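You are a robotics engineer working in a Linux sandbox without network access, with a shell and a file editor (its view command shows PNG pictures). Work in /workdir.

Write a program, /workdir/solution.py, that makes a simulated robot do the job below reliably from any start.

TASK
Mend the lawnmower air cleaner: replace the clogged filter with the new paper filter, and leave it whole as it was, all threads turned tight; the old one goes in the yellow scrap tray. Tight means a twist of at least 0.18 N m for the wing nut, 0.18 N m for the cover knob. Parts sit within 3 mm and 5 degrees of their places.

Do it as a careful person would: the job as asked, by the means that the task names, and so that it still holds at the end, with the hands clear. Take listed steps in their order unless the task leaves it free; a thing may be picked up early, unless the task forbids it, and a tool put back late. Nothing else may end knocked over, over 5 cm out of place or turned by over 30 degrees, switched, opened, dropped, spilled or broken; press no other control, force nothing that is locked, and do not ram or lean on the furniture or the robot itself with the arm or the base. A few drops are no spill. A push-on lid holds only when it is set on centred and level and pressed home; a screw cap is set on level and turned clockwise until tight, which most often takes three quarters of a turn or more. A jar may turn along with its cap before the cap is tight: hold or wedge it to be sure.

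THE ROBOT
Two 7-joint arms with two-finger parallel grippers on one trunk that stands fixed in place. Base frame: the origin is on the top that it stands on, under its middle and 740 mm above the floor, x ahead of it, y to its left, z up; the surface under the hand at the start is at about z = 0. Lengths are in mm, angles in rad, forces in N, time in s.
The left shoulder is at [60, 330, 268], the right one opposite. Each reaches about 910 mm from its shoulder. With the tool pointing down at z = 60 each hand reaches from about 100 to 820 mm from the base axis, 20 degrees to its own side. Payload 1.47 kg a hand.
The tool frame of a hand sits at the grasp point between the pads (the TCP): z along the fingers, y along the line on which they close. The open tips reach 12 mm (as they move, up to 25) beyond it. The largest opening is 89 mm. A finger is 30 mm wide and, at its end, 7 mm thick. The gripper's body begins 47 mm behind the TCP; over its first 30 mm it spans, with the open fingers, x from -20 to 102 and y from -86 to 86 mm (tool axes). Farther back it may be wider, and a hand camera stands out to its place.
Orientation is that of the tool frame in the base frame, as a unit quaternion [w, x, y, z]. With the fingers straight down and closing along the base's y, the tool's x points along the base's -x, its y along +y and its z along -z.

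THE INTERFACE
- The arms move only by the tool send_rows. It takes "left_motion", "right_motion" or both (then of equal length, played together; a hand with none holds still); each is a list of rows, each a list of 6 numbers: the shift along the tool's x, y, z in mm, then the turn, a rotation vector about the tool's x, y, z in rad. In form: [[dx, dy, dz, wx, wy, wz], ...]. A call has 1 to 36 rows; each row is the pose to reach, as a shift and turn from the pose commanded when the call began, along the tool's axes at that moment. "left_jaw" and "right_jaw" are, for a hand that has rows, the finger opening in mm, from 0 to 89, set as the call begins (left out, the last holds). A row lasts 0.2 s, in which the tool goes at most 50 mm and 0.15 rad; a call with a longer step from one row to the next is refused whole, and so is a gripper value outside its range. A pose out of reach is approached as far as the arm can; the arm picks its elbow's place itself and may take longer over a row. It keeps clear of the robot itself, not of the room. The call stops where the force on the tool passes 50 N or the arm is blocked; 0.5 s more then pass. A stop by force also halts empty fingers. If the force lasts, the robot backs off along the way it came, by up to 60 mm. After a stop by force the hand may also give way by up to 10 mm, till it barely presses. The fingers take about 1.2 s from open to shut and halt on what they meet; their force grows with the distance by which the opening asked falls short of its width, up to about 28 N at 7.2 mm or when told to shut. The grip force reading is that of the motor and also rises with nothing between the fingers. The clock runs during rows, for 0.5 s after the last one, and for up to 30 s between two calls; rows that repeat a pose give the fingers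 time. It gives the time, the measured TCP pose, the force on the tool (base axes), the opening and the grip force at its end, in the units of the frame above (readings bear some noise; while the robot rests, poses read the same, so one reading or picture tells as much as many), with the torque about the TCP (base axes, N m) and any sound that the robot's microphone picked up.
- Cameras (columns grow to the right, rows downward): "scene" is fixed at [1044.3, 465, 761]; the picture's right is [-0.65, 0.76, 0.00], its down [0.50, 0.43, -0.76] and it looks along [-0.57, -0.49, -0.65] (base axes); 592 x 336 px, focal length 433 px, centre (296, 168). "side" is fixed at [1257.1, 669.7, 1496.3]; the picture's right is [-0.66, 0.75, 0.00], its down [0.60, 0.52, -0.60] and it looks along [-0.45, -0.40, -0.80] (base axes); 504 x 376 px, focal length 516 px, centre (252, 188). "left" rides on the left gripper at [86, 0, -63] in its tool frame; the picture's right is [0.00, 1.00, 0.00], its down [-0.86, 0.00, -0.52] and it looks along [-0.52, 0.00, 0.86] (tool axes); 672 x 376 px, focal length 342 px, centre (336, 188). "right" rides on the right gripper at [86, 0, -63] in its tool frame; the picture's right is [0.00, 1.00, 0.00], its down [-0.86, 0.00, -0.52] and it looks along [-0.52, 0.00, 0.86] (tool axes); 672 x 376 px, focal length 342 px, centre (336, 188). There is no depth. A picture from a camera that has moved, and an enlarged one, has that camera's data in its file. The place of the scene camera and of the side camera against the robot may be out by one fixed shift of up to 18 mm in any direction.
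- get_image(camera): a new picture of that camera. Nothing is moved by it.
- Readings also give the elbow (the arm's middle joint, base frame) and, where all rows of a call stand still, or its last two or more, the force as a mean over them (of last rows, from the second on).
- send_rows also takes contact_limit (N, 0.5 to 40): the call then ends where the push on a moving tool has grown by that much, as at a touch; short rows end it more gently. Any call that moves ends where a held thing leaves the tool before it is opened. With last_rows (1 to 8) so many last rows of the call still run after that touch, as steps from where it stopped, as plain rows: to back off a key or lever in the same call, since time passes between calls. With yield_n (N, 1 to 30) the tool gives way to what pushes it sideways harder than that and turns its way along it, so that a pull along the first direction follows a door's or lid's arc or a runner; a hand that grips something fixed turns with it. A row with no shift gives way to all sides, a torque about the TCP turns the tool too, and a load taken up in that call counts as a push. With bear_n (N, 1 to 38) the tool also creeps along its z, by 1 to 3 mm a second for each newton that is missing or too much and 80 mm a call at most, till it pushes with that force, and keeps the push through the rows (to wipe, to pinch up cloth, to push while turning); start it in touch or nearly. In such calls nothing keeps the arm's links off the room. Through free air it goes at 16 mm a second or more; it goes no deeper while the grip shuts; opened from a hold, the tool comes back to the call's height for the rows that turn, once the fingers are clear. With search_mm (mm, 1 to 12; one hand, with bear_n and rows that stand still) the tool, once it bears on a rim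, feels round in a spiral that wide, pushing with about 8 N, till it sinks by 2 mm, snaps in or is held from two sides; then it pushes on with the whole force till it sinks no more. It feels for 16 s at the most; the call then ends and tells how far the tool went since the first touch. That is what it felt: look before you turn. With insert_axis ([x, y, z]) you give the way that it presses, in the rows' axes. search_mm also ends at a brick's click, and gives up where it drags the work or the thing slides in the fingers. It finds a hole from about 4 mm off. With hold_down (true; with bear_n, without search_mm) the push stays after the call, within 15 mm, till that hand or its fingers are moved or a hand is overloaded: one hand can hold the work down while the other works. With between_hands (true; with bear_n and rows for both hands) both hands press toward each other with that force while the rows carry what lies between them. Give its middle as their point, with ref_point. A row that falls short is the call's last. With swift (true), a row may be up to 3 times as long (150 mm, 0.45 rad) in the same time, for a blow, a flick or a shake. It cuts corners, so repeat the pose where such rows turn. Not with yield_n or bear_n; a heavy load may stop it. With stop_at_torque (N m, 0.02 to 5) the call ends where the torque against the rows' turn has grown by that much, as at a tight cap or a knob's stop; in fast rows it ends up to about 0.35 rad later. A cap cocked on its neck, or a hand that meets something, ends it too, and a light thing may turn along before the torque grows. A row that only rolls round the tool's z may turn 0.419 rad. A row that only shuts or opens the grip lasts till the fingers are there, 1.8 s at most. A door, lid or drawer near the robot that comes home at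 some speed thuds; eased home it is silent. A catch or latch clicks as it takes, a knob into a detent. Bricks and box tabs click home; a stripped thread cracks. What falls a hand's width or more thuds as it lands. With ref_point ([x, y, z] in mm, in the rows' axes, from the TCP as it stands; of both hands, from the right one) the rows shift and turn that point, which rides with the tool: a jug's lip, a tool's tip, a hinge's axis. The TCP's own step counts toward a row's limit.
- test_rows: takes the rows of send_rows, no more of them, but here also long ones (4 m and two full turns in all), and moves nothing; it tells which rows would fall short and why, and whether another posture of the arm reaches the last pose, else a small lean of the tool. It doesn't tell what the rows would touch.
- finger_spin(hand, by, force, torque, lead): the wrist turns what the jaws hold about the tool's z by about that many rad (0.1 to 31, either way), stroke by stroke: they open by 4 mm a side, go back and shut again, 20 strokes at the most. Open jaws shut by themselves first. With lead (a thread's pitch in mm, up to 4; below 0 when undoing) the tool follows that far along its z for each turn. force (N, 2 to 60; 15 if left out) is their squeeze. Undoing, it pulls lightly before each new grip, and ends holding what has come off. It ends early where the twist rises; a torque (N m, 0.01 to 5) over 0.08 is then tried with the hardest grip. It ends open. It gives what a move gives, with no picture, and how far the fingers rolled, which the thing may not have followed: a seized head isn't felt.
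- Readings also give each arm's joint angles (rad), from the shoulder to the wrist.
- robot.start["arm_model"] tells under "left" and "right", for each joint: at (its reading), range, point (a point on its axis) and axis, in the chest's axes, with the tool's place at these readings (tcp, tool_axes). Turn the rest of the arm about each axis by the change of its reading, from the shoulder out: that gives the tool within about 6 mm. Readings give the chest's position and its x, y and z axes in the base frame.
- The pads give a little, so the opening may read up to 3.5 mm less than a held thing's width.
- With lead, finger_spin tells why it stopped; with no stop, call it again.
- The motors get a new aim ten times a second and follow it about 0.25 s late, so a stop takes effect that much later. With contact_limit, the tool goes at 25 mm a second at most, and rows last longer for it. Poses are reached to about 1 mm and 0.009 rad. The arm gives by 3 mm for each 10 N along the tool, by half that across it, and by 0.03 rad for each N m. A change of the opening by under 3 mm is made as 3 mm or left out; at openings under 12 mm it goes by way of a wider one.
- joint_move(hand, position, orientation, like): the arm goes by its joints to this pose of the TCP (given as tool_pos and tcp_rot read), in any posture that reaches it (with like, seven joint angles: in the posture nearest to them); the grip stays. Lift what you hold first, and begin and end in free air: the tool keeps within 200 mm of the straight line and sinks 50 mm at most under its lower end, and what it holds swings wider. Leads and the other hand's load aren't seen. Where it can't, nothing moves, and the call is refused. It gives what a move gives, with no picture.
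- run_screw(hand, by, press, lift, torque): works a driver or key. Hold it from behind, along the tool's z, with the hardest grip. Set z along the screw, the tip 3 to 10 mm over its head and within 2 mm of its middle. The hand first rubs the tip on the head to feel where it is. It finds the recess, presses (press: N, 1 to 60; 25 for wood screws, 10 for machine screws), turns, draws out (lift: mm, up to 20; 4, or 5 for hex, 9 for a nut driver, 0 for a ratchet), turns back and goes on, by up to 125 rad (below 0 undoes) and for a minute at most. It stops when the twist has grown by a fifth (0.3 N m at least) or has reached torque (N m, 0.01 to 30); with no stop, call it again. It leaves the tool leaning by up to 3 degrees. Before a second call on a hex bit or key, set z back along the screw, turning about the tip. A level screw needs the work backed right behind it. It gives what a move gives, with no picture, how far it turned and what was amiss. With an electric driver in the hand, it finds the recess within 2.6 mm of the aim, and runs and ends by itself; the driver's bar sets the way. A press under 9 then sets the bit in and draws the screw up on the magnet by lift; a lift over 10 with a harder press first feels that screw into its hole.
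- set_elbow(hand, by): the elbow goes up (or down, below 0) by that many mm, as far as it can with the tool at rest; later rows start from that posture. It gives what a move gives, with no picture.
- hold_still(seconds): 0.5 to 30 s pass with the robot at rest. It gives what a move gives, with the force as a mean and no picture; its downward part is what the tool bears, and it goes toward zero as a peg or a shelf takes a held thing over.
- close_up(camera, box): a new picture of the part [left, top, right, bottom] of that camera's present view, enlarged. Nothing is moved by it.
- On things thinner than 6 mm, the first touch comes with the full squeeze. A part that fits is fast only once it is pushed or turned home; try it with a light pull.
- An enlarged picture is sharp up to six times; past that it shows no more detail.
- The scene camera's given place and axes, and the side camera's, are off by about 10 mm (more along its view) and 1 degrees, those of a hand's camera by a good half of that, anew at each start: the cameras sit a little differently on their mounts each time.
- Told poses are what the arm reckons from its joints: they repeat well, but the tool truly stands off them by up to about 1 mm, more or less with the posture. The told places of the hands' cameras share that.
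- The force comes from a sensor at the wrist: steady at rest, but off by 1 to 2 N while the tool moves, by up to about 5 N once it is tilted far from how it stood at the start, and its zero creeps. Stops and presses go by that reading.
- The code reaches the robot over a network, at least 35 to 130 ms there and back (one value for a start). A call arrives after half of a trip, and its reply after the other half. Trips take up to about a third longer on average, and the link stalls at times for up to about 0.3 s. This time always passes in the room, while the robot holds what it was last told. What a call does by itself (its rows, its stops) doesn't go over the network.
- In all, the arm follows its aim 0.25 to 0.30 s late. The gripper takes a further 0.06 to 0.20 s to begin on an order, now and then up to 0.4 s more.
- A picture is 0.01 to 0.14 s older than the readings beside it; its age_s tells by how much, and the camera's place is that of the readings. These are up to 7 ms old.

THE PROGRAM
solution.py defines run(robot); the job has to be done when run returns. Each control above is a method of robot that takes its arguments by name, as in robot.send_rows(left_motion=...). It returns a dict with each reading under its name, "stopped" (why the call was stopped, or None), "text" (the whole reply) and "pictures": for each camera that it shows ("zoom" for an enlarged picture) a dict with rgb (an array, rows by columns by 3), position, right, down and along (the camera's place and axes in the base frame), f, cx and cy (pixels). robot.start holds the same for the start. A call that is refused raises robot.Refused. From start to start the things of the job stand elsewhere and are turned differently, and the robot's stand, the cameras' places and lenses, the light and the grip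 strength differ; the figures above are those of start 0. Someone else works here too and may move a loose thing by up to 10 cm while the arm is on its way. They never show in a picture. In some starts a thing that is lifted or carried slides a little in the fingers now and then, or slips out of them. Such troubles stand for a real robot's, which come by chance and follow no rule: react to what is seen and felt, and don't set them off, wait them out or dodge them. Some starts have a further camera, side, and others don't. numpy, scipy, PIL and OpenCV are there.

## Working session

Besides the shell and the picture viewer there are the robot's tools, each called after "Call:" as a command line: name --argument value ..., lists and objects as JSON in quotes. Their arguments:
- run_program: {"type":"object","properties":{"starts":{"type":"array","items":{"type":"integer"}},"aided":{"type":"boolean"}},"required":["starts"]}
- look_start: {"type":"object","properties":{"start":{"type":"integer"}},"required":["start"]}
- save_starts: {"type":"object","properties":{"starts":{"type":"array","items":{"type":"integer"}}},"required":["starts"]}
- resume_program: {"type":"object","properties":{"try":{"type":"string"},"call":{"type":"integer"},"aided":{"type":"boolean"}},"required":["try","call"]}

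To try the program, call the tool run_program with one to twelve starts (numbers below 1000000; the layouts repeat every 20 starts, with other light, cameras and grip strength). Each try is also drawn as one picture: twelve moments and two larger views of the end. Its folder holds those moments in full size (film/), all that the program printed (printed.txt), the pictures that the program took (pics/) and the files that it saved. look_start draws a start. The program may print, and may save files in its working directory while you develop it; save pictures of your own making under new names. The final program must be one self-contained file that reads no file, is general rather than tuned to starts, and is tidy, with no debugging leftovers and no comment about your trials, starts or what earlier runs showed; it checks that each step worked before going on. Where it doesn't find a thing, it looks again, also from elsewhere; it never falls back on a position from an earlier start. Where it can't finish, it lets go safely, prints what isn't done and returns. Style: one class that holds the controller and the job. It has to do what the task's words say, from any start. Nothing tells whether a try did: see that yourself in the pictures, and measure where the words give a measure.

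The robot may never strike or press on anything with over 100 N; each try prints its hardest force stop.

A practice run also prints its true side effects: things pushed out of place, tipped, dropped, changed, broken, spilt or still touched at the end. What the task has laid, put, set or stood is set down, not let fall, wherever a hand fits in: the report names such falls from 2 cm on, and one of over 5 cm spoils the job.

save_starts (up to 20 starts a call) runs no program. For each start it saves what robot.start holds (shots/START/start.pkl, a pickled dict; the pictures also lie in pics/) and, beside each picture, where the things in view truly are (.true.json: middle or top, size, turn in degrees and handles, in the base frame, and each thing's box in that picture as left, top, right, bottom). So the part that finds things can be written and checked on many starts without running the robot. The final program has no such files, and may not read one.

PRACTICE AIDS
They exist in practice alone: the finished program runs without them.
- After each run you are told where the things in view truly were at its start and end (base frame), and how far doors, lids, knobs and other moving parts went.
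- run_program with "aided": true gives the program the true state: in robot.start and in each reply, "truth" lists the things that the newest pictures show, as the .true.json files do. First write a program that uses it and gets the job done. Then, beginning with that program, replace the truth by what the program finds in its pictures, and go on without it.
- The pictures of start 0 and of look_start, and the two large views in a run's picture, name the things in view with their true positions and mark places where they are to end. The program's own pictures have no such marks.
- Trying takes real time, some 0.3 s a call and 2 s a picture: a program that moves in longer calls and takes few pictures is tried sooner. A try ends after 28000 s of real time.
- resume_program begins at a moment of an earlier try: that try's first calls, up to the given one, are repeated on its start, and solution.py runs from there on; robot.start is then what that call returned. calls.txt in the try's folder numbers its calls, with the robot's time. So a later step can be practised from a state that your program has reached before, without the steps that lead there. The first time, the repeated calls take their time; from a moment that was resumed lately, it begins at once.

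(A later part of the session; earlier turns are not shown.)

```bash
cd /workdir && sed -n 420,800p job2.py
```

```text
    def masked(self, view, *but):
        """The view with the robot and all known things masked out, but for the things named."""
        hidden = list(view["own"])
        for name, pose in self.places.items():
            if name == "carburettor" and name not in but:
                hidden += [lathe((44, 10), (44, 78)) + at(pose, 0), lathe((6, 78), (6, STUD_TOP)) + at(pose, 0)]
                hidden += [points for part in self.stack for points in self.solids(part, pose + (0, 0, 0, 0, PARTS[part]["seat"]))]
            elif name not in (*but, "tray", *self.fallen):
                hidden += self.solids(name, pose)
        if self.held and view["hand"] == self.hand:
            (p, R), (foot, tilt), part = self.tool(self.hand), self.grip, PARTS[self.held]
            hull = lathe((part["radius"] + 3, -6), (part["radius"] + 3, part["height"]))
            hidden.append(p + (foot + hull @ (DOWN @ turn(0, tilt))) @ R.T)
        seen = np.ones(view["rgb"].shape[:2], np.uint8)
        for points in hidden:
            pixels, depth = self.project(view, points)
            self.paint(seen, pixels[depth > 20], 0)
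        return dict(view, seen=seen, maps={colour: m * seen for colour, m in view["maps"].items()})

    def frame(self, name, pose):
        """The foot and the axes of a thing that rests at this pose."""
        R, points = turn(pose[2], pose[3]), CORNERS[name]
        return at(pose[:2] - R[:2, 2] * points[:, 2].max() / 2, pose[4] - (points @ R[2]).min()), R

    def solids(self, name, pose):
        foot, R = self.frame(name, pose)
        return [foot + points @ R.T for _, points in SHAPES[name][1]]

    def pieces(self, name, pose):
        """(colour, amount of it, points) for each piece of a thing and of what shows with it on the stud."""
        group = {name: pose[4]}
        if name == "carburettor":
            shown = self.stack[self.stack.index("cover"):] if "cover" in self.stack else self.stack[:1]
            group.update({part: PARTS[part]["seat"] for part in shown}, stud=78)
        elif pose[4] > 60:
            group.update(stud=78)
        return [(SHAPES[part][0], value, points) for part, floor in group.items()
                for (value, _), points in zip(SHAPES[part][1], self.solids(part, [*pose[:4], floor]))]

    def likeness(self, view, colour, pieces):
        """How well a colour fills the pieces' outline and ends at it, from -1 to 1."""
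        shown = []
        for own, value, points in sorted(pieces, key=lambda piece: -np.linalg.norm(piece[2].mean(axis=0) - view["position"])):
            pixels, depth = self.project(view, points)
            shown.append((value * (own == colour), pixels[depth > 20]))
        corners = np.concatenate([pixels for value, pixels in shown if value])
        if len(corners) < 3:
            return 0.0
        size = np.array(view["seen"].shape[::-1])
        low, high = np.maximum(corners.min(axis=0), -size / 2), np.minimum(corners.max(axis=0), 1.5 * size)
        if (np.minimum(high, size) <= np.maximum(low, 0)).any():
            return 0.0
        zoom = 72 / (high - low).max()
        origin = (low + high) / 2 - 47.5 / zoom
        mask = np.zeros((192, 192), np.uint8)
        for value, pixels in shown:
            self.paint(mask, (pixels - origin) * 2 * zoom + 0.5, int(255 * value))
        mask = cv2.resize(mask, (96, 96), interpolation=cv2.INTER_AREA) / np.float32(255)
        blur = cv2.GaussianBlur(mask, (0, 0), 3.5)
        patch = cv2.warpAffine(view["maps"][colour], zoom * np.column_stack([np.eye(2), -origin]), (96, 96))
        inner, outer = mask * (1.04 - blur), (1 - mask) * blur
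        return float((inner * patch).sum() / (inner.sum() + 1) - (outer * patch).sum() / (outer.sum() + 1)) / 2

    def round(self, name, pose):
        return name in PARTS and name != "nut" and abs(np.sin(pose[3])) < 0.1

    def match(self, views, name, seeds, tries):
        """The (likeness, pose) pairs reached from the most promising seeds, best first."""
        colours = [SHAPES[name][0]] + ["red"] * (name == "carburettor" and bool(self.stack))

        def cost(pose):
            pieces = self.pieces(name, pose)
            return -sum(self.likeness(view, colour, pieces) for view in views for colour in colours) / len(colours)

        results = []
        for seed in sorted(seeds, key=cost)[:tries]:
            n = 2 if self.round(name, seed) else 3
            steps = np.diag([SIZES[name] / 14, SIZES[name] / 14, 0.15, 0, 0])[:n]
            best = minimize(lambda x: cost(seed + x @ steps), np.zeros(n), method="Nelder-Mead",
                            options=dict(initial_simplex=np.eye(n + 1, n, -1), xatol=0.03, fatol=1, maxfev=120))
            results.append((-best.fun, seed + best.x @ steps))
        return sorted(results, key=lambda result: -result[0])

    def edges(self, view, name, pose, reach):
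        """Points of the visible outlines, their normals in the picture, the best edge near each and its strength."""
        seen = cv2.erode(view["seen"], np.ones((7, 7)), borderValue=0)
        marks = []
        for _, _, points in sorted(self.pieces(name, pose), key=lambda piece: np.linalg.norm(piece[2].mean(axis=0) - view["position"])):
            pixels = np.clip(self.project(view, points)[0], -2000, 2000)
            ring = cv2.convexHull(pixels.astype(np.float32), returnPoints=False)[:, 0]
            ring = np.append(ring, ring[0])
            sides = np.diff(pixels[ring], axis=0)
            run = np.append(0, np.cumsum(np.linalg.norm(sides, axis=1) + 1e-6))
            t = np.arange(0.5, run[-1], np.clip(run[-1] / 60, 2, 8))
            spots = np.column_stack([np.interp(t, run, c) for c in points[ring].T])
            normals = (sides / np.diff(run)[:, None])[np.searchsorted(run, t) - 1] @ [[0, 1], [-1, 0]]
            on = self.project(view, spots)[0]
            u, v = np.clip(np.round(on), 0, np.array(seen.shape[::-1]) - 1).astype(int).T
            marks.append(np.hstack([spots, normals, on])[seen[v, u] > 0])
            self.paint(seen, pixels, 0)
        spots, normals, on = np.split(np.concatenate(marks), [3, 5], axis=1)
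        if not len(spots):
            return spots, normals, on, np.zeros(0)
        offsets = np.arange(-reach - 1, reach + 1.1, 0.25)
        lines = cv2.remap(view["rgb"], (on[:, None] + offsets[:, None] * normals[:, None]).astype(np.float32), None, cv2.INTER_CUBIC)
        step = np.linalg.norm(lines[:, 6:] - lines[:, :-6], axis=2)
        contrast = step / (step + 0.12 * np.linalg.norm(lines.mean(axis=1), axis=1)[:, None] + 4)
        crest = (step[:, 1:-1] >= step[:, 2:]) & (step[:, 1:-1] >= step[:, :-2])
        strength = crest * contrast[:, 1:-1] ** 2 * np.exp(-(offsets[4:-4] / reach) ** 2)
        return spots, normals, on + offsets[4:-4][strength.argmax(axis=1), None] * normals, strength.max(axis=1)

    def refine(self, views, name, pose, slack=10.0, calibrate=False):
        """Fit outlines to the pictures' edges, and the camera's mount too if asked: (how well, pose)."""
        hand = views[0]["hand"]
        scale = np.array([slack, slack, 1e-3 if self.round(name, pose) else 0.5, 5, 5, 12, 0.008, 0.008, 0.008])[:9 if calibrate else 3]
        for reach in (9, 9, 7, 5, 4, 3, 2, 2) if calibrate else (5, 3, 2):
            marks = []
            for view in views:
                own = pose
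                if reach > 5:
                    own = self.match([view], name, [pose + [*shift, 0, 0] for shift in block((-8, 0, 8), (-8, 0, 8), [0])], 1)[0][1]
                spots, *rest = self.edges(view, name, own, reach)
                marks.append((view, (spots - at(own, 0)) @ turn(own[2] - pose[2]), *rest))

            def misses(x):
                R, shift, mount = turn(x[2]), at(pose[:2] + x[:2], 0), x[3:] if calibrate else None
                return np.concatenate([((self.project(view, spots @ R.T + shift, mount)[0] - pixels) * normals).sum(axis=1)
                                       for view, spots, normals, pixels, _ in marks])

            weights = np.concatenate([mark[-1] for mark in marks])
            x = np.append(np.zeros(3), self.mount[hand])[:len(scale)]
            for spread in (reach, reach / 2, reach / 3):
                miss = misses(x)
                slopes = np.column_stack([(misses(x + 0.01 * step) - miss) * 100 for step in np.diag(scale)])
                pull = slopes.T * weights / (1 + (miss / spread) ** 2) ** 2
                x = x - scale * np.linalg.solve(pull @ slopes + 3 * np.eye(len(x)), pull @ miss + 3 * x / scale)
            quality = (weights / (1 + misses(x) ** 2)).sum() / (len(weights) + 10)
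            pose = pose + [*x[:3], 0, 0]
            if calibrate:
                self.mount[hand] = x[3:]
        return quality, pose

    def pinpoint(self, view, name, pose):
        starts = [pose + [x, y, a, 0, 0] for x, y in ((0, 0), (2.5, 0), (-2.5, 0), (0, 2.5), (0, -2.5))
                  for a in ((-0.3, 0, 0.3) if name == "nut" else [0])]
        return max((self.refine([view], name, start) for start in starts), key=lambda result: result[0])

    def from_above(self, view, image, z, grid):
        """What an image of the view shows at the points of a grid at height z."""
        pixels, depth = self.project(view, np.concatenate([grid, 0 * grid[..., :1] + z], axis=-1))
        pixels[depth < 20] = -9
        return cv2.remap(image, pixels.astype(np.float32), None, cv2.INTER_LINEAR)

    def blobs(self, views, name):
        """Places on the bench that show a patch of the thing's colour and size."""
        cell = max(2.5, SIZES[name] / 16)
        grid = np.stack(np.meshgrid(np.arange(-150, 1000, cell), np.arange(-800, 800, cell), indexing="ij"), axis=-1)
        z = 10 if name == "carburettor" else 0.65 * CORNERS[name][:, 2].max()
        found = sum(np.maximum(0, self.from_above(view, view["maps"][SHAPES[name][0]], z, grid)) for view in views)
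        spread = SIZES[name] / 4 / cell
        patches = cv2.GaussianBlur(found, (0, 0), spread) - cv2.GaussianBlur(found, (0, 0), 2.5 * spread)
        peaks = (patches == cv2.dilate(patches, np.ones((9, 9)))) & (patches > 0.01)
        if name != "leaflet":
            peaks &= self.wall_gap(grid) > -10
        return grid[peaks][np.argsort(-patches[peaks])]

    def seeds(self, name, spot):
        """Poses to try for a thing near a spot."""
        floor = 0.0
        for below, half, height in (("carburettor", (95, 70), 9.6), ("tray", (70, 50), 4)):
            if name in PARTS and below in self.places:
                pose = self.places[below]
                floor += height * (abs((spot - pose[:2]) @ turn(pose[2])[:2, :2]) < half).all()
        tips = [0]
        if name in self.fallen:
            tips += [PI / 2] if "filter" in name else [PI / 2, PI]
        seeds = []
        for tip in tips:
            pose = np.array([*spot, 0, tip, floor])
            headings = [0] if self.round(name, pose) else np.arange(12 if tip == PI / 2 or name == "leaflet" else 6) * PI / 6
            shifts = [(0, 0), (1, 0), (-1, 0), (0, 1), (0, -1)] * np.array(SIZES[name] / 5)
            seeds.append([pose + [*shift, heading, 0, 0] for shift in shifts for heading in headings])
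        if name == "leaflet":
            return [[pose for pose in seeds[0] if turn(pose[2])[:2, 1] @ (pose[:2] - (200, 0)) > 0]]
        return seeds

    def detect(self, view, name, avoid=()):
        """The pose of a thing in a view, or None: first where it was last seen, then anywhere."""
        if name in self.fallen:
            likeness, pose = self.on_stud(view, name)
            if likeness > 0.28:
                return pose
        view = self.masked(view, name)
        spots = [spot for spot in self.blobs([view], name) if all(np.linalg.norm(spot - wrong) > 25 for wrong in avoid)]
        rounds = [[seeds for spot in spots[:8] for seeds in self.seeds(name, spot)]]
        if name in self.places and name not in self.fallen:
            shifts = block((-0.1, 0, 0.1), (-0.1, 0, 0.1), [0]) * SIZES[name]
            headings = np.arange(6) * PI / 6 if name == "nut" else [0]
            rounds.insert(0, [[self.places[name] + [x, y, a, 0, 0] for x, y, _ in shifts for a in headings]])
        for groups in rounds:
            matches = sorted((found for seeds in groups for found in self.match([view], name, seeds, 2)), key=lambda found: -found[0])
            results = [(likeness, *self.pinpoint(view, name, pose)) for likeness, pose in matches[:4]]
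            self.note(name, results)
            results = [(likeness + 2 * edges, pose) for likeness, edges, pose in results if self.convincing(name, likeness, edges)]
            if results:
                return max(results, key=lambda result: result[0])[1]
        return None

    def note(self, *what):
        pass

    def convincing(self, name, likeness, edges):
        return likeness > (0.1 if name == "nut" else 0.2) and edges > (0.08 if name == "tray" else 0.17)

    def on_stud(self, view, name):
        """(likeness, pose) for the likeliest of the heights at which a part can be on the stud."""
        view = self.masked(view, name, "carburettor")
        poses = [np.array([*self.places["carburettor"][:2], heading, 0, PARTS[name]["seat"] + height], float)
                 for heading in (np.arange(6) * PI / 6 if name == "nut" else [0]) for height in range(0, 45, 4)]
        return max(((self.likeness(view, SHAPES[name][0], self.pieces(name, pose)), pose) for pose in poses), key=lambda found: found[0])

    def vantages(self, near, hands):
        """(hand, position, orientation) for looking over the bench, beginning above a place."""
        found = []
        for hand in hands:
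            out = near[:2] - self.shoulder[hand][:2]
            spots = [self.shoulder[hand][:2] + out * np.clip(1, 300 / np.linalg.norm(out), 560 / np.linalg.norm(out))]
            spots += [self.shoulder[hand][:2] + r * turn(a)[:2, 0] for r in (330, 560) for a in (-0.9, 0, 0.9)]
            for k, spot in enumerate(sorted(spots, key=lambda spot: np.linalg.norm(spot - near[:2]))):
                for roll in (1.6, -1.6) if k else (1.6, 0, -1.6):
                    p = at(spot, 320)
                    R = self.axes(hand, p, roll)
                    if self.strain(hand, p[None], R[None], 89)[0] < 3 and self.wall_gap(p) > 130 and abs(p[1]) < 650:
                        found.append((hand, p, R))
        return found

    def find(self, name, avoid=()):
        """Look for a thing from one place after another."""
        last = self.places.get(name, np.array([350.0, 0]))
        for hand, p, R in self.vantages(last, [self.hand] + [OTHER[self.hand]] * (not self.held)):
            self.use(hand)
            self.hop(p, R, None if self.held else 89)
            pose = self.detect(self.look(), name, avoid)
            if pose is not None:
                self.places[name] = pose
                return
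        raise RuntimeError(f"the {name} is nowhere to be seen")

    def look_at_stud(self, z, roll, aside):
        """Take a picture from height z beside the stud, on whichever side has more room."""
        hand, p = self.hand, at(self.places["carburettor"], z)
        R = self.axes(hand, p, roll)
        P = p - 12 * R[:, 0] + np.outer((aside, -aside), R[:, 1])
        self.hop(P[np.argmin(self.strain(hand, P, np.array([R, R]), 89) + abs(self.radius(hand, P) - 420) / 100)], R)
        return self.look()

    def view_carburettor(self, roll=0.0):
        """Look at the carburettor from close by, past whatever is held, and note where its stud is."""
        hand = self.hand
        height, aside = (self.grip[0][2], PARTS[self.held]["radius"] + 35) if self.held else (35, 0)
        for trial in range(5):
            self.use(hand)
            view = self.look_at_stud(STUD_TOP + 25 + height, 1.0 - np.sign(roll) if trial % 2 else roll, aside)
            last, pose = self.places["carburettor"], self.detect(view, "carburettor")
            if pose is None:
                if trial % 2:
                    self.find("carburettor")
                continue
            moved = np.linalg.norm((pose - last)[:2])
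            self.places["carburettor"] = pose if moved > 1.2 else np.append(0.7 * last[:2] + 0.3 * pose[:2], pose[2:])
            if moved < 15:
                return view
        raise RuntimeError("the carburettor could not be located")

    def survey(self):
        """Find the things, choose the hand that works on the stud, and calibrate the hands' cameras."""
        views = [self.view(self.robot.start["pictures"][hand], hand) for hand in HANDS]
        for x, y, roll in ((270, 250, 1.9), (420, 200, 0.8), (250, 200, -0.8)):
            for self.hand, side in zip(HANDS, (1, -1)):
                p = np.array([x, side * y, 430.0])
                self.travel([p], self.axes(self.hand, p, -side * roll), 89)
            views += [self.view(self.order("get_image", camera=hand)["pictures"][hand], hand) for hand in HANDS]
            if self.place_all(views):
                break
        for name in ("carburettor", "tray", "new filter"):
            if name not in self.places:
                raise RuntimeError(f"the {name} is nowhere to be seen")

        def awkwardness(hand):
            stud, part, tray = (self.tilt_for(hand, p) for p in (at(self.places["carburettor"], 290), at(self.places["new filter"], 100),
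                                                                 self.tray_spot(hand) + 160 * UP))
            crowded = self.radius(OTHER[hand], self.places["carburettor"]) < 265
            return (1000 * (stud != 0) + 700 * crowded + 300 * (part != 0) + (300 if tray is None else 200 * tray)
                    + 0.3 * abs(self.radius(hand, self.places["carburettor"]) - 420))

        self.main = min(HANDS, key=awkwardness)
        self.hand = other = OTHER[self.main]
        self.use(self.main)
        close = self.calibrate()
        self.refine([self.masked(view, "carburettor") for view in views if view["hand"] == other],
                    "carburettor", self.places["carburettor"], 0.001, calibrate=True)
        self.place_all(views, ("leaflet", "tray", "new filter"))
        self.wood = sum(self.from_above(view, self.masked(view)["maps"]["wood"], 0, BENCH) for view in views + close)

    def place_all(self, views, names=("leaflet", "carburettor", "tray", "new filter")):
        """Place things roughly from several wide views; returns whether all were seen."""
        for name in names:
            masked = [self.masked(view, name) for view in views]
            seeds = [seed for spot in self.blobs(masked, name)[:6] for seed in self.seeds(name, spot)[0]]
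            matches = self.match(masked, name, seeds, 5)
            self.note(name, [(m[0], 0, m[1]) for m in matches[:1]])
            if matches and matches[0][0] > (0.25 if name in PARTS else 0.4):
                self.places[name] = matches[0][1]
                if name == "leaflet":
                    self.place_wall([self.masked(view) for view in views])
        return all(name in self.places for name in names)

    def place_wall(self, views):
        """The wall is behind the leaflet, on the straight line at which the bench ends."""
        pose, lines = self.places["leaflet"], []
        along, behind = np.meshgrid(np.arange(-800, 800, 10.0), np.arange(110, 210, 2.0))
        clear = [cv2.erode(view["seen"], np.ones((19, 19))) for view in views]
        for R in map(turn, pose[2] + np.arange(-0.26, 0.26, 0.01)):
            grid, darkening = pose[:2] + np.stack([along, behind], axis=-1) @ R[:2, :2].T, 0
            for view, seen in zip(views, clear):
                light = np.log(self.from_above(view, view["rgb"], 0, grid)[..., 1] + 4)
                valid = cv2.erode(self.from_above(view, seen, 0, grid), np.ones((9, 3)))[2:-2]
                darkening = darkening + (np.clip(light[:-4] - light[4:] - 0.15, 0, 0.5) * valid).sum(axis=1)
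            lines.append((darkening.max(), R[:2, 1], pose[:2] @ R[:2, 1] + behind[2 + darkening.argmax(), 0]))
        self.wall = max(lines, key=lambda line: line[0])[1:]
        self.note("wall", self.wall)

    def calibrate(self):
        """View the carburettor from four sides and solve for its stud and the camera's mount together."""
        for _ in range(3):
            views = [self.look_at_stud(*place) for place in ((240, 1.8, 0), (235, 0.6, 45), (295, -0.6, 70), (235, -1.8, 30))]
            masked = [self.masked(view, "carburettor") for view in views]
            _, pose = self.refine(masked, "carburettor", self.places["carburettor"], calibrate=True)
            checks = [self.refine([view], "carburettor", pose) for view in masked]
            self.note("calibration", [(0, *check) for check in checks])
            if all(edges > 0.15 and np.linalg.norm((own - pose)[:2]) < 1.5 for edges, own in checks):
                self.places["carburettor"] = pose
                return views
            self.mount[self.hand] = np.zeros(6)
            self.place_all(views[-1:], ["carburettor"])
        raise RuntimeError("the camera could not be calibrated")

    # ---- Handling

    def pinch_height(self, name, tilt):
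        """Where along its axis a part is pinched by a tool tilted so far against that axis."""
        if abs(tilt) > 2.2:
            return min(12, PARTS[name]["height"] / 2)
        if "filter" in name:
            return PARTS[name]["low"] + PINCH
        return PARTS[name]["low"] + PINCH * np.cos(tilt) + 15 * abs(np.sin(tilt))

    def grasps(self, hand, name, pose, wanted):
        """(cost, position, orientation, tilt against the part's axis, opening) of ways to grip it, best first."""
        part, found = PARTS[name], []
        ends = [pose, pose + (0, 0, PI, 0, 0)] if "filter" in name and pose[3] else [pose]
        for foot, frame in (self.frame(name, end) for end in ends):
            for tilt in {wanted, *(s * t for s in (-1, 1) for t in (0, 0.3, 0.6, 0.8, 1.0, 1.2, PI / 2, 1.9, 2.6, PI))}:
                pinch = foot + frame[:, 2] * self.pinch_height(name, tilt)
                for spin in (np.arange(4) * PI / 2 if name == "nut" else np.arange(24) * PI / 12):
                    R = frame @ turn(spin) @ DOWN @ turn(0, tilt)
                    if R[2, 2] > -0.5 or (name == "nut" and not pose[3] and abs(np.sin(spin)) < 0.5):
                        continue
                    p = pinch - PINCH * R[:, 2]
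                    p = p + R[:, 2] * max(0, pose[4] + 2 - (p + 24 * R[:, 2])[2] + 14 * abs(R[2, 0])) / R[2, 2]
                    found.append((p, R, tilt))
        P, R, tilts = map(np.array, zip(*found))
        opening = 89 if name == "cover" and pose[3] > 2.2 else part["opening"]
        cost = self.strain(hand, P, R, opening, name) + 4 * (tilts != wanted)
        cost += 6 * np.clip(np.maximum(tilts - 1.2, -0.6 - tilts), 0, 0.6) + 50 * (name == "cover") * (abs(tilts) > 2.2) * (pose[3] < 2.2)
        if name in self.released:
            cost -= 0.3 * (np.einsum("nij,ij->n", R, self.released[name]) > 2.98)
        return [(cost[i], P[i], R[i], tilts[i], opening) for i in np.argsort(cost)]

    def first_in_reach(self, options, back):
```

```bash
cd /workdir && sed -n 800,1140p job2.py; cat dbg2.py; cat ed.py tr.sh ds.py
```

```text
    def first_in_reach(self, options, back):
        for option in options[:12]:
            if option[0] < 60 and self.reaches(option[1], option[2], back):
                return option
            self.missed += [option[1:3]] * 2
        raise RuntimeError("no way of reaching in was found")

    def shut(self, name, foot, tilt=0.0, upright=True):
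        width, part = self.jaws(0), PARTS[name]
        if not (abs(width - part["width"]) < 3 if upright else 3 < width < 2 * part["radius"] + 4):
            raise RuntimeError(f"the grip missed the {name}")
        p, R = self.tool(self.hand)
        self.held, self.grip, self.width = name, (R.T @ (foot - p) * (1, 0, 1), tilt), width

    def pick(self, name, wanted=0.0):
        """Pick up a part that is not screwed on, looking once more just before the hand goes in."""
        hand, avoid, doubts = self.hand, [], []
        for _ in range(8):
            if name in self.stack:
                self.view_carburettor()
                stud = self.places["carburettor"]
                pose = np.array([*stud[:2], self.azimuth(hand, stud), 0, PARTS[name]["seat"]])
            else:
                pose = self.places[name]
            back = 75 if name in self.fallen else 45
            _, p, R, tilt, opening = self.first_in_reach(self.grasps(hand, name, pose, wanted), back)
            self.hop(p - back * R[:, 2], R, opening)
            now = pose if name in self.stack else self.locate(name)
            if now is None:
                self.missed.append((p, R))
                avoid += [doubt for doubt in doubts if np.linalg.norm(doubt - pose[:2]) < 25]
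                doubts.append(pose[:2])
                self.find(name, avoid)
                if self.hand != hand:
                    return
                continue
            self.released[name] = R
            period = PI if name == "nut" and not now[3] or "filter" in name else 2 * PI
            turned = 0 if self.round(name, now) else abs(wrap((now - pose)[2] * 2 * PI / period)) * period / (2 * PI)
            if np.linalg.norm((now - pose)[[0, 1, 4]]) < 4.5 and turned < 0.12 and now[3] == pose[3]:
                break
        else:
            raise RuntimeError(f"the {name} did not stay in one place")
        p = p + at(now - pose, 0)
        self.travel([p - back * R[:, 2]])
        self.missed.append((p, R))
        self.sought = name
        if self.slide(p, 6):
            raise RuntimeError(f"the fingers touched something on the way to the {name}")
        foot = self.frame(name, now)[0]
        if pose[3]:
            foot = p + R @ (PINCH * UP - turn(0, -tilt) @ DOWN @ UP * self.pinch_height(name, tilt))
        self.shut(name, foot, tilt, name not in self.fallen and not (tilt and name == "nut"))
        self.lift(now[4] > 60)

    def locate(self, name):
        """Look for a loose part from where the hand is, and note its pose."""
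        pose = self.detect(self.look(), name)
        if pose is not None:
            self.places[name] = pose
        return pose

    def lift(self, off_stud):
        """Draw the gripped part up: gently until it is known to be free, and straight until it is off the stud."""
        name, p = self.held, self.aim[self.hand][0]
        if self.slide(p + 10 * UP, 8):
            if off_stud and name not in self.stack:
                self.stack.append(name)
                self.places.pop(name, None)
            raise RuntimeError(f"the {name} is stuck")
        self.stack = [part for part in self.stack if part != name]
        self.places.pop(name, None)
        self.missed, self.sought = [], None
        if off_stud:
            self.travel([at(p, max(p[2] + 10, STUD_TOP + 16 + np.linalg.norm(self.grip[0])))], step=13)

    def set_down(self, spots):
        """Stand the held part on the best of these (cost, place) pairs; lay it there if the grip allows no better."""
        name, part, (foot, tilt) = self.held, PARTS[self.held], self.grip
        hull = foot + lathe((part["radius"], 0), (part["radius"], part["height"])) @ (DOWN @ turn(0, tilt))
        found = []
        for extra, spot in spots:
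            for lean in {np.clip(tilt, -0.9, 1.3), *(np.arange(-0.8, 1.3, 0.2) if abs(tilt) > 0.5 else [])}:
                tip = abs(tilt - lean)
                rocks = min(tip, abs(tip - PI / 2))
                for heading in np.arange(24) * PI / 12 if rocks < 0.4 else []:
                    R = turn(heading) @ DOWN @ turn(0, lean)
                    points = hull @ R.T
                    found.append((spot - at(points.mean(axis=0), points[:, 2].min()), R, extra + 8 * rocks + 10 * (tip > 0.4), spot))
        P, R, extra, places = map(np.array, zip(*found))
        opening = min(89, max(part["opening"], self.width + 14))
        cost = self.strain(self.hand, P, R, opening, name) + extra
        options = [(cost[i], P[i], R[i], places[i]) for i in np.argsort(cost)]
        _, p, R, spot = self.first_in_reach(options, 20) if tilt else options[0]
        self.hop(p + 20 * UP, R)
        if not self.slide(p - 12 * UP, 3) or self.aim[self.hand][0][2] > p[2] + 12:
            self.wood[np.linalg.norm(BENCH - spot[:2], axis=2) < 30] = -1
            raise RuntimeError(f"the {name} found no footing")
        self.jaws(opening)
        self.held, self.released[name] = None, R
        self.places[name] = np.array([*spot[:2], np.arctan2(R[1, 1], R[0, 1]), 0, spot[2]])
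        self.fallen.discard(name)
        if abs(tilt) > 0.65:
            self.fallen.add(name)
        self.travel([self.aim[self.hand][0] - 75 * R[:, 2]], step=25)
        pose = self.locate(name)
        if pose is not None and not pose[3]:
            self.fallen.discard(name)

    def unscrew(self, name):
        """Turn a threaded part off stroke by stroke, trying after each whether it lifts."""
        part, hand = PARTS[name], self.hand
        view = self.view_carburettor()
        stud, start, end = self.places["carburettor"], 2.3, -2.3
        if name == "nut":
            view = self.masked(view, name, "carburettor")
            edges, pose = max((self.refine([view], name, np.array([*stud[:2], heading, 0, part["seat"]]), 1)
                               for heading in np.arange(12) * PI / 12), key=lambda result: result[0])
            self.note("nut on stud", [(0, edges, pose)])
            if edges < 0.17:
                raise RuntimeError("the nut's wings could not be made out")
            start, end = wrap(2 * (self.azimuth(hand, stud) - pose[2] - PI / 2 - 0.8)) / 2 + 0.8, -PI / 2
        reach = part["low"] + 2 * PINCH
        z = part["seat"] + reach
        self.travel([at(stud, STUD_TOP + 40)], self.axes(hand, at(stud, z), start), part["opening"])
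        unloaded = self.state[hand + "_wrist_force"][2]
        if self.slide(at(stud, z), 6):
            raise RuntimeError(f"the fingers touched something on the way to the {name}")
        for stroke in range(30):
            self.shut(name, at(stud, z - reach))
            z += part["pitch"] * (start - end) / (2 * PI)
            poses = self.twist(z, end, 0.38 if stroke else 0.2)
            stop = self.play(poses + [(poses[-1][0] + 2 * UP, poses[-1][1])] * 3)
            if stop:
                raise RuntimeError(stop)
            if self.state[hand + "_mean force"][2] - unloaded > -1.8 and not self.slide(at(stud, z + 9), 5):
                return self.lift(True)
            start, self.held = -end, None
            self.play([(at(stud, z), self.aim[hand][1])] * 3 + self.twist(z, start), part["opening"])
        raise RuntimeError(f"the {name} does not come off its thread")

    def put_on_stud(self, roll):
        """Lower the held part over the stud, feeling for the hole if it stops early."""
        name, part, hand = self.held, PARTS[self.held], self.hand
        self.view_carburettor(roll)
        if abs(self.state[hand + "_gripper_width"] - part["width"]) > 3:
            raise RuntimeError(f"the {name} has shifted in the fingers")
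        R = self.axes(hand, at(self.places["carburettor"], 0), roll)
        seated = at(self.places["carburettor"], part["seat"] + part["rest"]) - R @ self.grip[0]
        above = at(seated, STUD_TOP + 9 + self.grip[0][2])
        self.travel([at(above, self.aim[hand][0][2]), above], R)
        for _ in range(3):
            self.slide(seated - 7 * UP, 4)
            if self.aim[hand][0][2] < seated[2] + 2.5:
                break
            self.play([self.aim[hand]] * 2, bear_n=6, search_mm=5)
            self.aim[hand] = self.tool(hand)
            if self.aim[hand][0][2] < seated[2] + 6.5:
                break
        self.note("rests", self.aim[hand][0] - seated)
        if not -4 < self.aim[hand][0][2] - seated[2] < 6.5:
            raise RuntimeError(f"the {name} did not go down onto its seat")
        self.stack.append(name)

    def screw(self):
        """Start the held part on its thread, run it down stroke by stroke and tighten it."""
        part, hand = PARTS[self.held], self.hand
        winged = self.held == "nut"
        end, home = PI / 2 if winged else 2.2, part["seat"] + part["low"] + 2 * PINCH
        unloaded = self.state[hand + "_ft_torque"][2]
        self.play(self.twist(self.aim[hand][0][2], end, 0.3), bear_n=4)
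        p, R = self.aim[hand]
        self.play([(p + 7 * UP, R)] * 2)
        rise = self.tool(hand)[0][2] - p[2]
        self.note("rise", (rise, self.state[hand + "_wrist_force"]))
        if rise > 2.8:
            raise RuntimeError(f"the {self.stack.pop()} did not catch its thread")
        self.jaws(part["opening"])
        self.aim[hand] = at(p, self.tool(hand)[0][2]), R
        z = home + 5.5 * part["pitch"]
        for _ in range(30):
            roll = self.roll(hand, *self.aim[hand])
            start = roll - PI * np.floor((roll + 2.4) / PI) if winged else -end
            self.play([self.aim[hand]] * 3 + self.twist(z, start), part["opening"])
            if abs(self.jaws(0) - part["width"]) > 3:
                raise RuntimeError(f"the grip missed the {self.held}")
            z = max(z - part["pitch"] * (end - start) / (2 * PI), home)
            if not self.play(self.twist(z, end, 0.3), stop_at_torque=0.13):
                continue
            if z > home + 1.5 * part["pitch"]:
                raise RuntimeError(f"the {self.held} binds before it is down")
            while self.roll(hand, *self.aim[hand]) < 2.6:
                if self.play(self.twist(z, self.roll(hand, *self.aim[hand]) + 0.05)):
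                    break
                if self.state[hand + "_ft_torque"][2] - unloaded > TIGHT:
                    return self.note("tight", self.state[hand + "_ft_torque"][2])
        raise RuntimeError(f"the {self.held} does not get tight")

    def recover(self):
        """After a mishap: set down what is still held, or else let go, back away and look for the part."""
        name, hand = self.held, self.hand
        if name and name not in self.stack and self.jaws(0) > 3:
            self.width = self.state[hand + "_gripper_width"]
            if np.linalg.norm(self.aim[hand][0][:2] - self.places["carburettor"][:2]) < 30:
                self.lift(True)
            return self.set_down(self.free_spots(name, {hand, self.main}))
        p, R = self.aim[hand]
        if name and name not in self.stack:
            self.places[name] = np.array([*p[:2], 0, 0, 0])
            self.fallen.add(name)
            self.released.pop(name, None)
            self.sought = name
            self.order("hold_still", seconds=4)
        self.held = None
        self.jaws(min(89, self.state[hand + "_gripper_width"] + 16))
        if p[2] < 215:
            self.play([(p - back * R[:, 2], R) for back in range(10, 70, 10)], contact_limit=10)
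        name, self.sought = self.sought, None
        if name in self.places:
            self.jaws(70)
            if self.locate(name) is None:
                self.find(name)

    # ---- The job

    def fetch(self, name, hand, tilt=0.0):
        """Get a part upright into this hand with this tilt, by way of the bench and the other hand if need be."""
        for _ in range(6):
            if name in self.stack:
                self.use(self.main)
            else:
                self.use(min(HANDS, key=lambda h: self.grasps(h, name, self.places[name], tilt)[0][0] + 6 * (h != hand) + (h != self.hand)))
            if name in self.stack and "pitch" in PARTS[name]:
                self.unscrew(name)
            else:
                self.pick(name, tilt if self.hand == hand else 0.0)
            if self.held:
                if self.hand == hand and self.grip[1] == tilt and name not in self.fallen:
                    return
                self.set_down(self.free_spots(name, {hand, self.hand}))
        raise RuntimeError(f"the {name} could not be taken properly")

    def remove(self, name):
        if name in self.stack or name in self.fallen:
            self.fetch(name, self.main)
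            self.set_down(self.free_spots(name, [self.main]))

    def tray_spot(self, hand):
        """The tray's middle, or a little beside it if that is too near the hand's own shoulder."""
        tray = self.places["tray"]
        shifts = block(np.arange(-32, 33, 4), (-8, -4, 0, 4, 8), [4]) @ turn(tray[2]).T
        spots = at(tray, 0) + shifts
        return spots[np.argmin(np.linalg.norm(shifts, axis=1) + 5 * np.maximum(0, 208 - self.radius(hand, spots)))]

    def scrap(self, name):
        tilts = {hand: self.tilt_for(hand, self.tray_spot(hand) + 160 * UP) for hand in (self.main, OTHER[self.main])}
        hand = next((hand for hand in tilts if tilts[hand] is not None), None)
        if hand is None:
            raise RuntimeError("the tray is out of reach")
        self.fetch(name, hand, tilts[hand])
        p = self.tray_spot(hand) + 140 * UP
        self.hop(p, self.axes(hand, p, 0.0, turn(self.azimuth(hand, p), -tilts[hand]) @ -UP))
        tray = self.detect(self.look(), "tray")
        if tray is None:
            self.find("tray")
        else:
            self.places["tray"] = tray
        self.set_down([(0, self.tray_spot(hand))])
        tray, pose = self.places["tray"], self.places[name]
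        if (abs((pose - tray)[:2] @ turn(tray[2])[:2, :2]) > (50, 30)).any():
            raise RuntimeError(f"the {name} is not in the tray")

    def fit(self, name):
        part = PARTS[name]
        if name in self.stack:
            self.remove(name)
        self.fetch(name, self.main)
        self.put_on_stud(-2.2 if "pitch" in part else 0.0)
        if "pitch" in part:
            self.screw()
        self.jaws(part["opening"])
        self.held = None
        self.travel([at(self.aim[self.hand][0], STUD_TOP + 60)])
        if "pitch" not in part:
            likeness, pose = self.on_stud(self.view_carburettor(), name)
            self.note("seat", [(likeness, 0, pose)])
            if likeness < 0.25 or pose[4] > part["seat"] + 4:
                raise RuntimeError(f"the {name} is not seen on its seat")

    def finish(self):
        if self.held:
            self.recover()
        if "carburettor" in self.places:
            self.stow()

    def let_go(self):
        """Lower what is held until it bears on something, and leave it there."""
        p = self.aim[self.hand][0]
        self.slide(at(p, 20), 3)
        self.jaws(PARTS[self.held]["opening"])
        self.held = None
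        self.slide(at(p, max(p[2], STUD_TOP + 60)), 10)

    def attempt(self, step, *arguments):
        for trial in range(6):
            try:
                if trial:
                    self.recover()
                return step(*arguments)
            except (RuntimeError, self.robot.Refused) as error:
                trouble = str(error)
                print(f"Trouble: {trouble}.")
        raise RuntimeError(trouble)

    def run(self):
        steps = [("find the things", self.survey)]
        steps += [(f"take off the {name}", self.remove, name) for name in ("knob", "cover", "nut")]
        steps += [("put the old filter in the tray", self.scrap, "old filter")]
        steps += [(f"fit the {name}", self.fit, name) for name in ("new filter", "nut", "cover", "knob")]
        try:
            while steps:
                self.attempt(*steps[0][1:])
                steps.pop(0)
            print("The new filter is fitted, both threads are tight and the old filter is in the tray.")
        except RuntimeError:
            print("Not done: " + ", ".join(step[0] for step in steps) + ".")
        try:
            self.attempt(self.finish)
        except RuntimeError:
            print("The hand could not be put away.")
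            if self.held:
                with contextlib.suppress(RuntimeError, self.robot.Refused):
                    self.let_go()


def run(robot):
    Job(robot).run()


import pickle, traceback, time
NAMES={'knob':'cover knob','cover':'air filter cover','nut':'wing nut','old filter':'clogged filter','new filter':'paper filter','carburettor':'mower carburettor','tray':'yellow scrap tray','leaflet':'leaflet'}
SKIP=('play','order','run','<module>','_run_module_as_main','_run_code','attempt','f','wrapped')
class Spy:
    def __init__(s,robot):
        s.r=robot; s.start=robot.start; s.Refused=robot.Refused; s.truth={}; s.n=0; s.f=open('trace.txt','w'); s.job=None; s.pics=[]; s.last={}; s.t=0
        s.take(robot.start)
        for k,p in robot.start['pictures'].items(): s.keep('start '+k,p,robot.start)
    def keep(s,tag,p,state):
        q=dict(p); q['rgb']=cv2.imencode('.png',p['rgb'])[1]; j=s.job
        s.pics.append(dict(tag=tag,n=s.n,pic=q,truth=dict(s.truth),now=list(s.now),held=j and j.held,hand=j and j.hand,state={k:v for k,v in state.items() if k not in ('pictures','truth','text')},
             job=j and {k:pickle.loads(pickle.dumps(getattr(j,k))) for k in ('mount','main','hand','stack','places','fallen','held','grip','aim','wall')}))
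    def take(s,r):
        s.now={}
        for t in r.get('truth') or []:
            for k,v in NAMES.items():
                if t['name']==v and ('centre' in t or k not in s.now):
                    s.now[k]=s.truth[k]=t
    def __getattr__(s,name):
        def f(**k):
            j=s.job; h=j.hand
            fr=[x.name for x in traceback.extract_stack()[:-1] if x.name not in SKIP][-4:]
            try: r=getattr(s.r,name)(**k)
            except s.Refused as e:
                print('REFUSED',name,'/'.join(fr),e,file=s.f,flush=True); raise
            s.n+=1; s.t=r.get('time',s.t); s.take(r)
            if name in ('get_image','close_up'):
                for c,p in r['pictures'].items(): s.keep('/'.join(fr),p,{**j.state,**r})
            if h+'_tool_pos' in r:
                p=np.array(r[h+'_tool_pos']); w,x,y,z=r[h+'_tcp_rot']; R=Rotation.from_quat([x,y,z,w]).as_matrix()
                inh=''
                if j.held in s.now:
                    t=s.now[j.held]; inh=f" in-hand {np.round(R.T@(np.array(t['centre'])-p),0)} tilt {t['tilt']} yaw {t['yaw']}"
                    q=R.T@(np.array(t['centre'])-p); old=s.last.get('inhand')
                    if old and old[0]==j.held and name=='send_rows' and j.held not in j.stack and abs(q-old[1]).max()>2.2: print('   SLID',j.held,np.round(old[1]),np.round(q),'w',r[h+'_gripper_width'],'call',s.n,r['time'],'/'.join(fr))
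                    s.last['inhand']=(j.held,q)
                elif not j.held: s.last['inhand']=None
                print(s.n,r.get('time'),name,h[0],'/'.join(fr),p,'lean',round(float(np.arccos(np.clip(-R[2,2],-1,1))),2),'q7',r[h+'_joint angles'][6],'elb',np.round(r[h+'_elbow']),'F',r[h+'_wrist_force'],'Tz',r[h+'_ft_torque'][2],'w',r[h+'_gripper_width'],j.held,inh,(r['stopped'] or '')[:150],[l for l in r['text'].split('\n') if not l.startswith(('time','left_','right_','chest','left j','right j','stopped'))] or '',file=s.f,flush=True)
            else: print(s.n,name,'/'.join(fr),r.get('text','')[:200],file=s.f,flush=True)
            for k_,t in s.now.items():
                c=np.array(t.get('centre',t.get('top')))
                if k_ in s.last and k_!=j.held and np.linalg.norm((c-s.last[k_])[:2])>4 and k_!=getattr(s,'was',None): print('   MOVED',k_,s.last[k_],'->',c,t.get('tilt'),'call',s.n,'/'.join(fr)); print('   MOVED',k_,s.last[k_],c,file=s.f)
                s.last[k_]=c
            s.was=j.held
            return r
        return f
class Watched(Job):
    def note(s,what,x):
        if isinstance(x,list):
            t=s.robot.truth.get({'calibration':'carburettor','nut on stud':'nut'}.get(what,what))
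            c=np.array(t.get('centre',t.get('top')))[:2] if t else np.zeros(2)
            x=' | '.join(f"{a:.2f} {b:.2f} d{np.round(p[:2]-c,1)} h{np.degrees(p[2]):.0f}/{t and t['yaw']} tip{p[3]:.1f} z{p[4]:.0f}" for a,b,p in x)
        print('   NOTE',what,x,file=s.robot.f,flush=True)
    def attempt(s,step,*a):
        print('STEP',step.__name__,a,file=s.robot.f,flush=True)
        def wrapped(*b):
            try: return step(*b)
            except (RuntimeError,s.robot.Refused) as e:
                print('  at call',s.robot.n,'/'.join(x.name for x in traceback.extract_tb(e.__traceback__) if x.name not in SKIP),end=' '); print('TROUBLE',e,file=s.robot.f,flush=True); raise
        return Job.attempt(s,wrapped,*a)
    def recover(s):
        try: return Job.recover(s)
        except (RuntimeError,s.robot.Refused) as e:
            print('  at call',s.robot.n,'/'.join(x.name for x in traceback.extract_tb(e.__traceback__) if x.name not in SKIP),end=' '); print('TROUBLE',e,file=s.robot.f,flush=True); raise
def run(robot):
    spy=Spy(robot); job=Watched(spy); spy.job=job; t0=time.process_time()
    try: job.run()
    except Exception as e:
        print('CRASH',spy.n,repr(e)[:200],[(x.name,x.lineno) for x in traceback.extract_tb(e.__traceback__)])
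    print('main',job.main,'calls',spy.n,'sim',spy.t,'cpu',round(time.process_time()-t0))
    pickle.dump(spy.pics,open('pics.pkl','wb'))
import re
class Ed:
    def __init__(s,f='job2.py'): s.f=f; s.t=open(f).read()
    def rep(s,a,b):
        assert s.t.count(a)==1,(s.t.count(a),a); s.t=s.t.replace(a,b)
    def meth(s,name,body):
        m=re.search(r'    def '+name+r'\(.*?(?=\n\n    def |\n\n    # ----|\n\n\ndef )',s.t,re.S); assert m,name
        s.t=s.t[:m.start()]+body.strip('\n')+s.t[m.end():]
    def save(s): open(s.f,'w').write(s.t)
#!/bin/bash
# tr.sh RUN from to [width]
awk -v a=$2 -v b=$3 '{if($1 ~ /^[0-9]+$/) n=$1} n>=a&&n<=b' runs/$1/trace.txt | sed -e "s/elb \[[^]]*\]//" -e "s/send_rows //" -e 's/hop\/travel/hop/' -e 's/stopped in row/row/' -e 's/  */ /g' | cut -c1-${4:-260}
import pickle,glob,numpy as np,cv2,sys
def load(run):
    d=pickle.load(open(sorted(glob.glob(f'runs/{run}/pics.pkl'))[-1],'rb'))
    for e in d: e['pic']['rgb']=cv2.imdecode(e['pic']['rgb'],1)
    return d
def sheet(ims,cols=4,w=448,out='v.png',tags=None):
    h=int(w*376/672); rows=(len(ims)+cols-1)//cols
    m=np.zeros((rows*h,cols*w,3),'u1')
    for i,im in enumerate(ims):
        t=cv2.resize(np.ascontiguousarray(im),(w,h),interpolation=cv2.INTER_AREA)
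        if tags: cv2.putText(t,tags[i],(3,14),0,0.45,(0,255,255),1,cv2.LINE_AA)
        m[(i//cols)*h:(i//cols+1)*h,(i%cols)*w:(i%cols+1)*w]=t
    cv2.imwrite(out,m[...,::-1])
if __name__=='__main__':
    d=load(sys.argv[1]); pats=sys.argv[4:]
    d=[e for e in d if not pats or any(p in e['tag'] for p in pats)]
    sheet([e['pic']['rgb'] for e in d],int(sys.argv[2]),int(sys.argv[3]),tags=[f"{e['n']} {e['tag'][-24:]}" for e in d])
```

```bash
cd /workdir && ls runs | tail -14; grep -n "rise" runs/025_start*/trace.txt | head -30; r=025_start101; n=$(grep -B3 -m1 "NOTE rise" runs/$r/trace.txt | head -1 | cut -d' ' -f1); ./tr.sh $r $((n-4)) $((n+12)) 300
```

```text
023_start113
024_start107
025_start102
025_start105
025_start106
025_start108
025_start111
025_start112
025_start114
025_start115
025_start116
025_start117
025_start118
025_start119
runs/025_start102/trace.txt:199:   NOTE rise (np.float64(0.09999999999999432), [-1.4, -8.3, -10.8])
runs/025_start102/trace.txt:242:   NOTE rise (np.float64(0.5999999999999943), [0.5, -6.0, -13.2])
runs/025_start102/trace.txt:285:   NOTE rise (np.float64(0.0), [0.2, -6.4, -10.8])
runs/025_start102/trace.txt:328:   NOTE rise (np.float64(0.09999999999999432), [1.8, -4.0, -13.1])
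runs/025_start102/trace.txt:371:   NOTE rise (np.float64(0.09999999999999432), [-1.5, -7.8, -11.7])
runs/025_start102/trace.txt:414:   NOTE rise (np.float64(0.09999999999999432), [-1.6, -8.3, -11.1])
runs/025_start105/trace.txt:230:   NOTE rise (np.float64(0.0), [-1.1, -2.3, -10.4])
runs/025_start105/trace.txt:278:   NOTE rise (np.float64(0.0), [0.5, 1.9, -10.8])
runs/025_start105/trace.txt:328:   NOTE rise (np.float64(0.09999999999999432), [0.4, -2.0, -12.9])
runs/025_start105/trace.txt:387:   NOTE rise (np.float64(0.10000000000002274), [0.5, -2.7, -13.0])
runs/025_start105/trace.txt:437:   NOTE rise (np.float64(0.09999999999999432), [2.8, 0.1, -8.5])
runs/025_start106/trace.txt:238:   NOTE rise (np.float64(0.0), [0.3, 0.5, -10.2])
runs/025_start106/trace.txt:281:   NOTE rise (np.float64(0.09999999999999432), [-0.3, 1.4, -10.0])
runs/025_start111/trace.txt:200:   NOTE rise (np.float64(0.19999999999998863), [2.6, 6.0, -13.3])
runs/025_start111/trace.txt:244:   NOTE rise (np.float64(0.30000000000001137), [4.9, 5.8, -12.7])
runs/025_start111/trace.txt:288:   NOTE rise (np.float64(0.6000000000000227), [4.5, 5.6, -12.9])
runs/025_start111/trace.txt:332:   NOTE rise (np.float64(0.39999999999997726), [5.0, 5.7, -12.5])
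runs/025_start112/trace.txt:197:   NOTE rise (np.float64(0.0), [4.6, 6.0, -12.6])
runs/025_start112/trace.txt:240:   NOTE rise (np.float64(0.0), [1.5, 5.7, -12.0])
runs/025_start112/trace.txt:283:   NOTE rise (np.float64(0.4000000000000057), [6.0, 6.6, -12.2])
runs/025_start112/trace.txt:326:   NOTE rise (np.float64(0.09999999999999432), [4.1, 5.0, -12.2])
runs/025_start112/trace.txt:379:   NOTE rise (np.float64(0.10000000000002274), [3.6, 5.4, -12.3])
runs/025_start114/trace.txt:213:   NOTE rise (np.float64(0.09999999999999432), [5.4, -4.6, -12.4])
runs/025_start114/trace.txt:256:   NOTE rise (np.float64(0.20000000000001705), [5.4, -4.7, -12.3])
runs/025_start114/trace.txt:299:   NOTE rise (np.float64(0.30000000000001137), [5.0, -3.7, -13.0])
runs/025_start115/trace.txt:196:   NOTE rise (np.float64(0.10000000000002274), [5.8, 6.8, -8.6])
runs/025_start115/trace.txt:239:   NOTE rise (np.float64(0.09999999999999432), [6.0, 7.3, -8.5])
runs/025_start115/trace.txt:286:   NOTE rise (np.float64(0.10000000000002274), [4.6, 7.8, -10.0])
runs/025_start115/trace.txt:329:   NOTE rise (np.float64(0.0), [5.7, 5.6, -10.1])
runs/025_start115/trace.txt:372:   NOTE rise (np.float64(0.0), [4.2, 8.2, -10.5])grep: runs/025_start101/trace.txt: No such file or directory
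awk: fatal: cannot open file `runs/025_start101/trace.txt' for reading: No such file or directory
```

```bash
cd /workdir && grep -n "def screw" -A32 job2_a.py
```

```text
935:    def screw(self):
936-        """Start the held part on its thread, run it down stroke by stroke and tighten it."""
937-        part, hand = PARTS[self.held], self.hand
938-        winged = self.held == "nut"
939-        end, home = PI / 2 if winged else 2.2, part["seat"] + part["low"] + 2 * PINCH
940-        unloaded = self.state[hand + "_ft_torque"][2]
941-        self.play(self.twist(self.aim[hand][0][2], end, 0.3), bear_n=4)
942-        if not self.slide(self.aim[hand][0] + 5 * UP, 5):
943-            raise RuntimeError(f"the {self.stack.pop()} did not catch its thread")
944-        z = home + 5.5 * part["pitch"]
945-        for _ in range(30):
946-            roll = self.roll(hand, *self.aim[hand])
947-            start = roll - PI * np.floor((roll + 2.4) / PI) if winged else -end
948-            self.play([self.aim[hand]] * 3 + self.twist(z, start), part["opening"])
949-            if abs(self.jaws(0) - part["width"]) > 3:
950-                raise RuntimeError(f"the grip missed the {self.held}")
951-            z = max(z - part["pitch"] * (end - start) / (2 * PI), home)
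952-            if self.play(self.twist(z, end, 0.3), stop_at_torque=0.13):
953-                for _ in range(20):
954-                    roll = self.roll(hand, *self.aim[hand])
955-                    if roll > 2.6:
956-                        break
957-                    self.play(self.twist(z, roll + 0.05))
958-                    if self.state[hand + "_ft_torque"][2] - unloaded > TIGHT:
959-                        return self.note("tight", self.state[hand + "_ft_torque"][2])
960-        raise RuntimeError(f"the {self.held} does not get tight")
961-
962-    def recover(self):
963-        """After a mishap: set down what is still held, or else let go and back away."""
964-        name, hand = self.held, self.hand
965-        if name and name not in self.stack and self.jaws(0) > 3:
966-            p = self.aim[hand][0]
967-            self.width = self.state[hand + "_gripper_width"]
```

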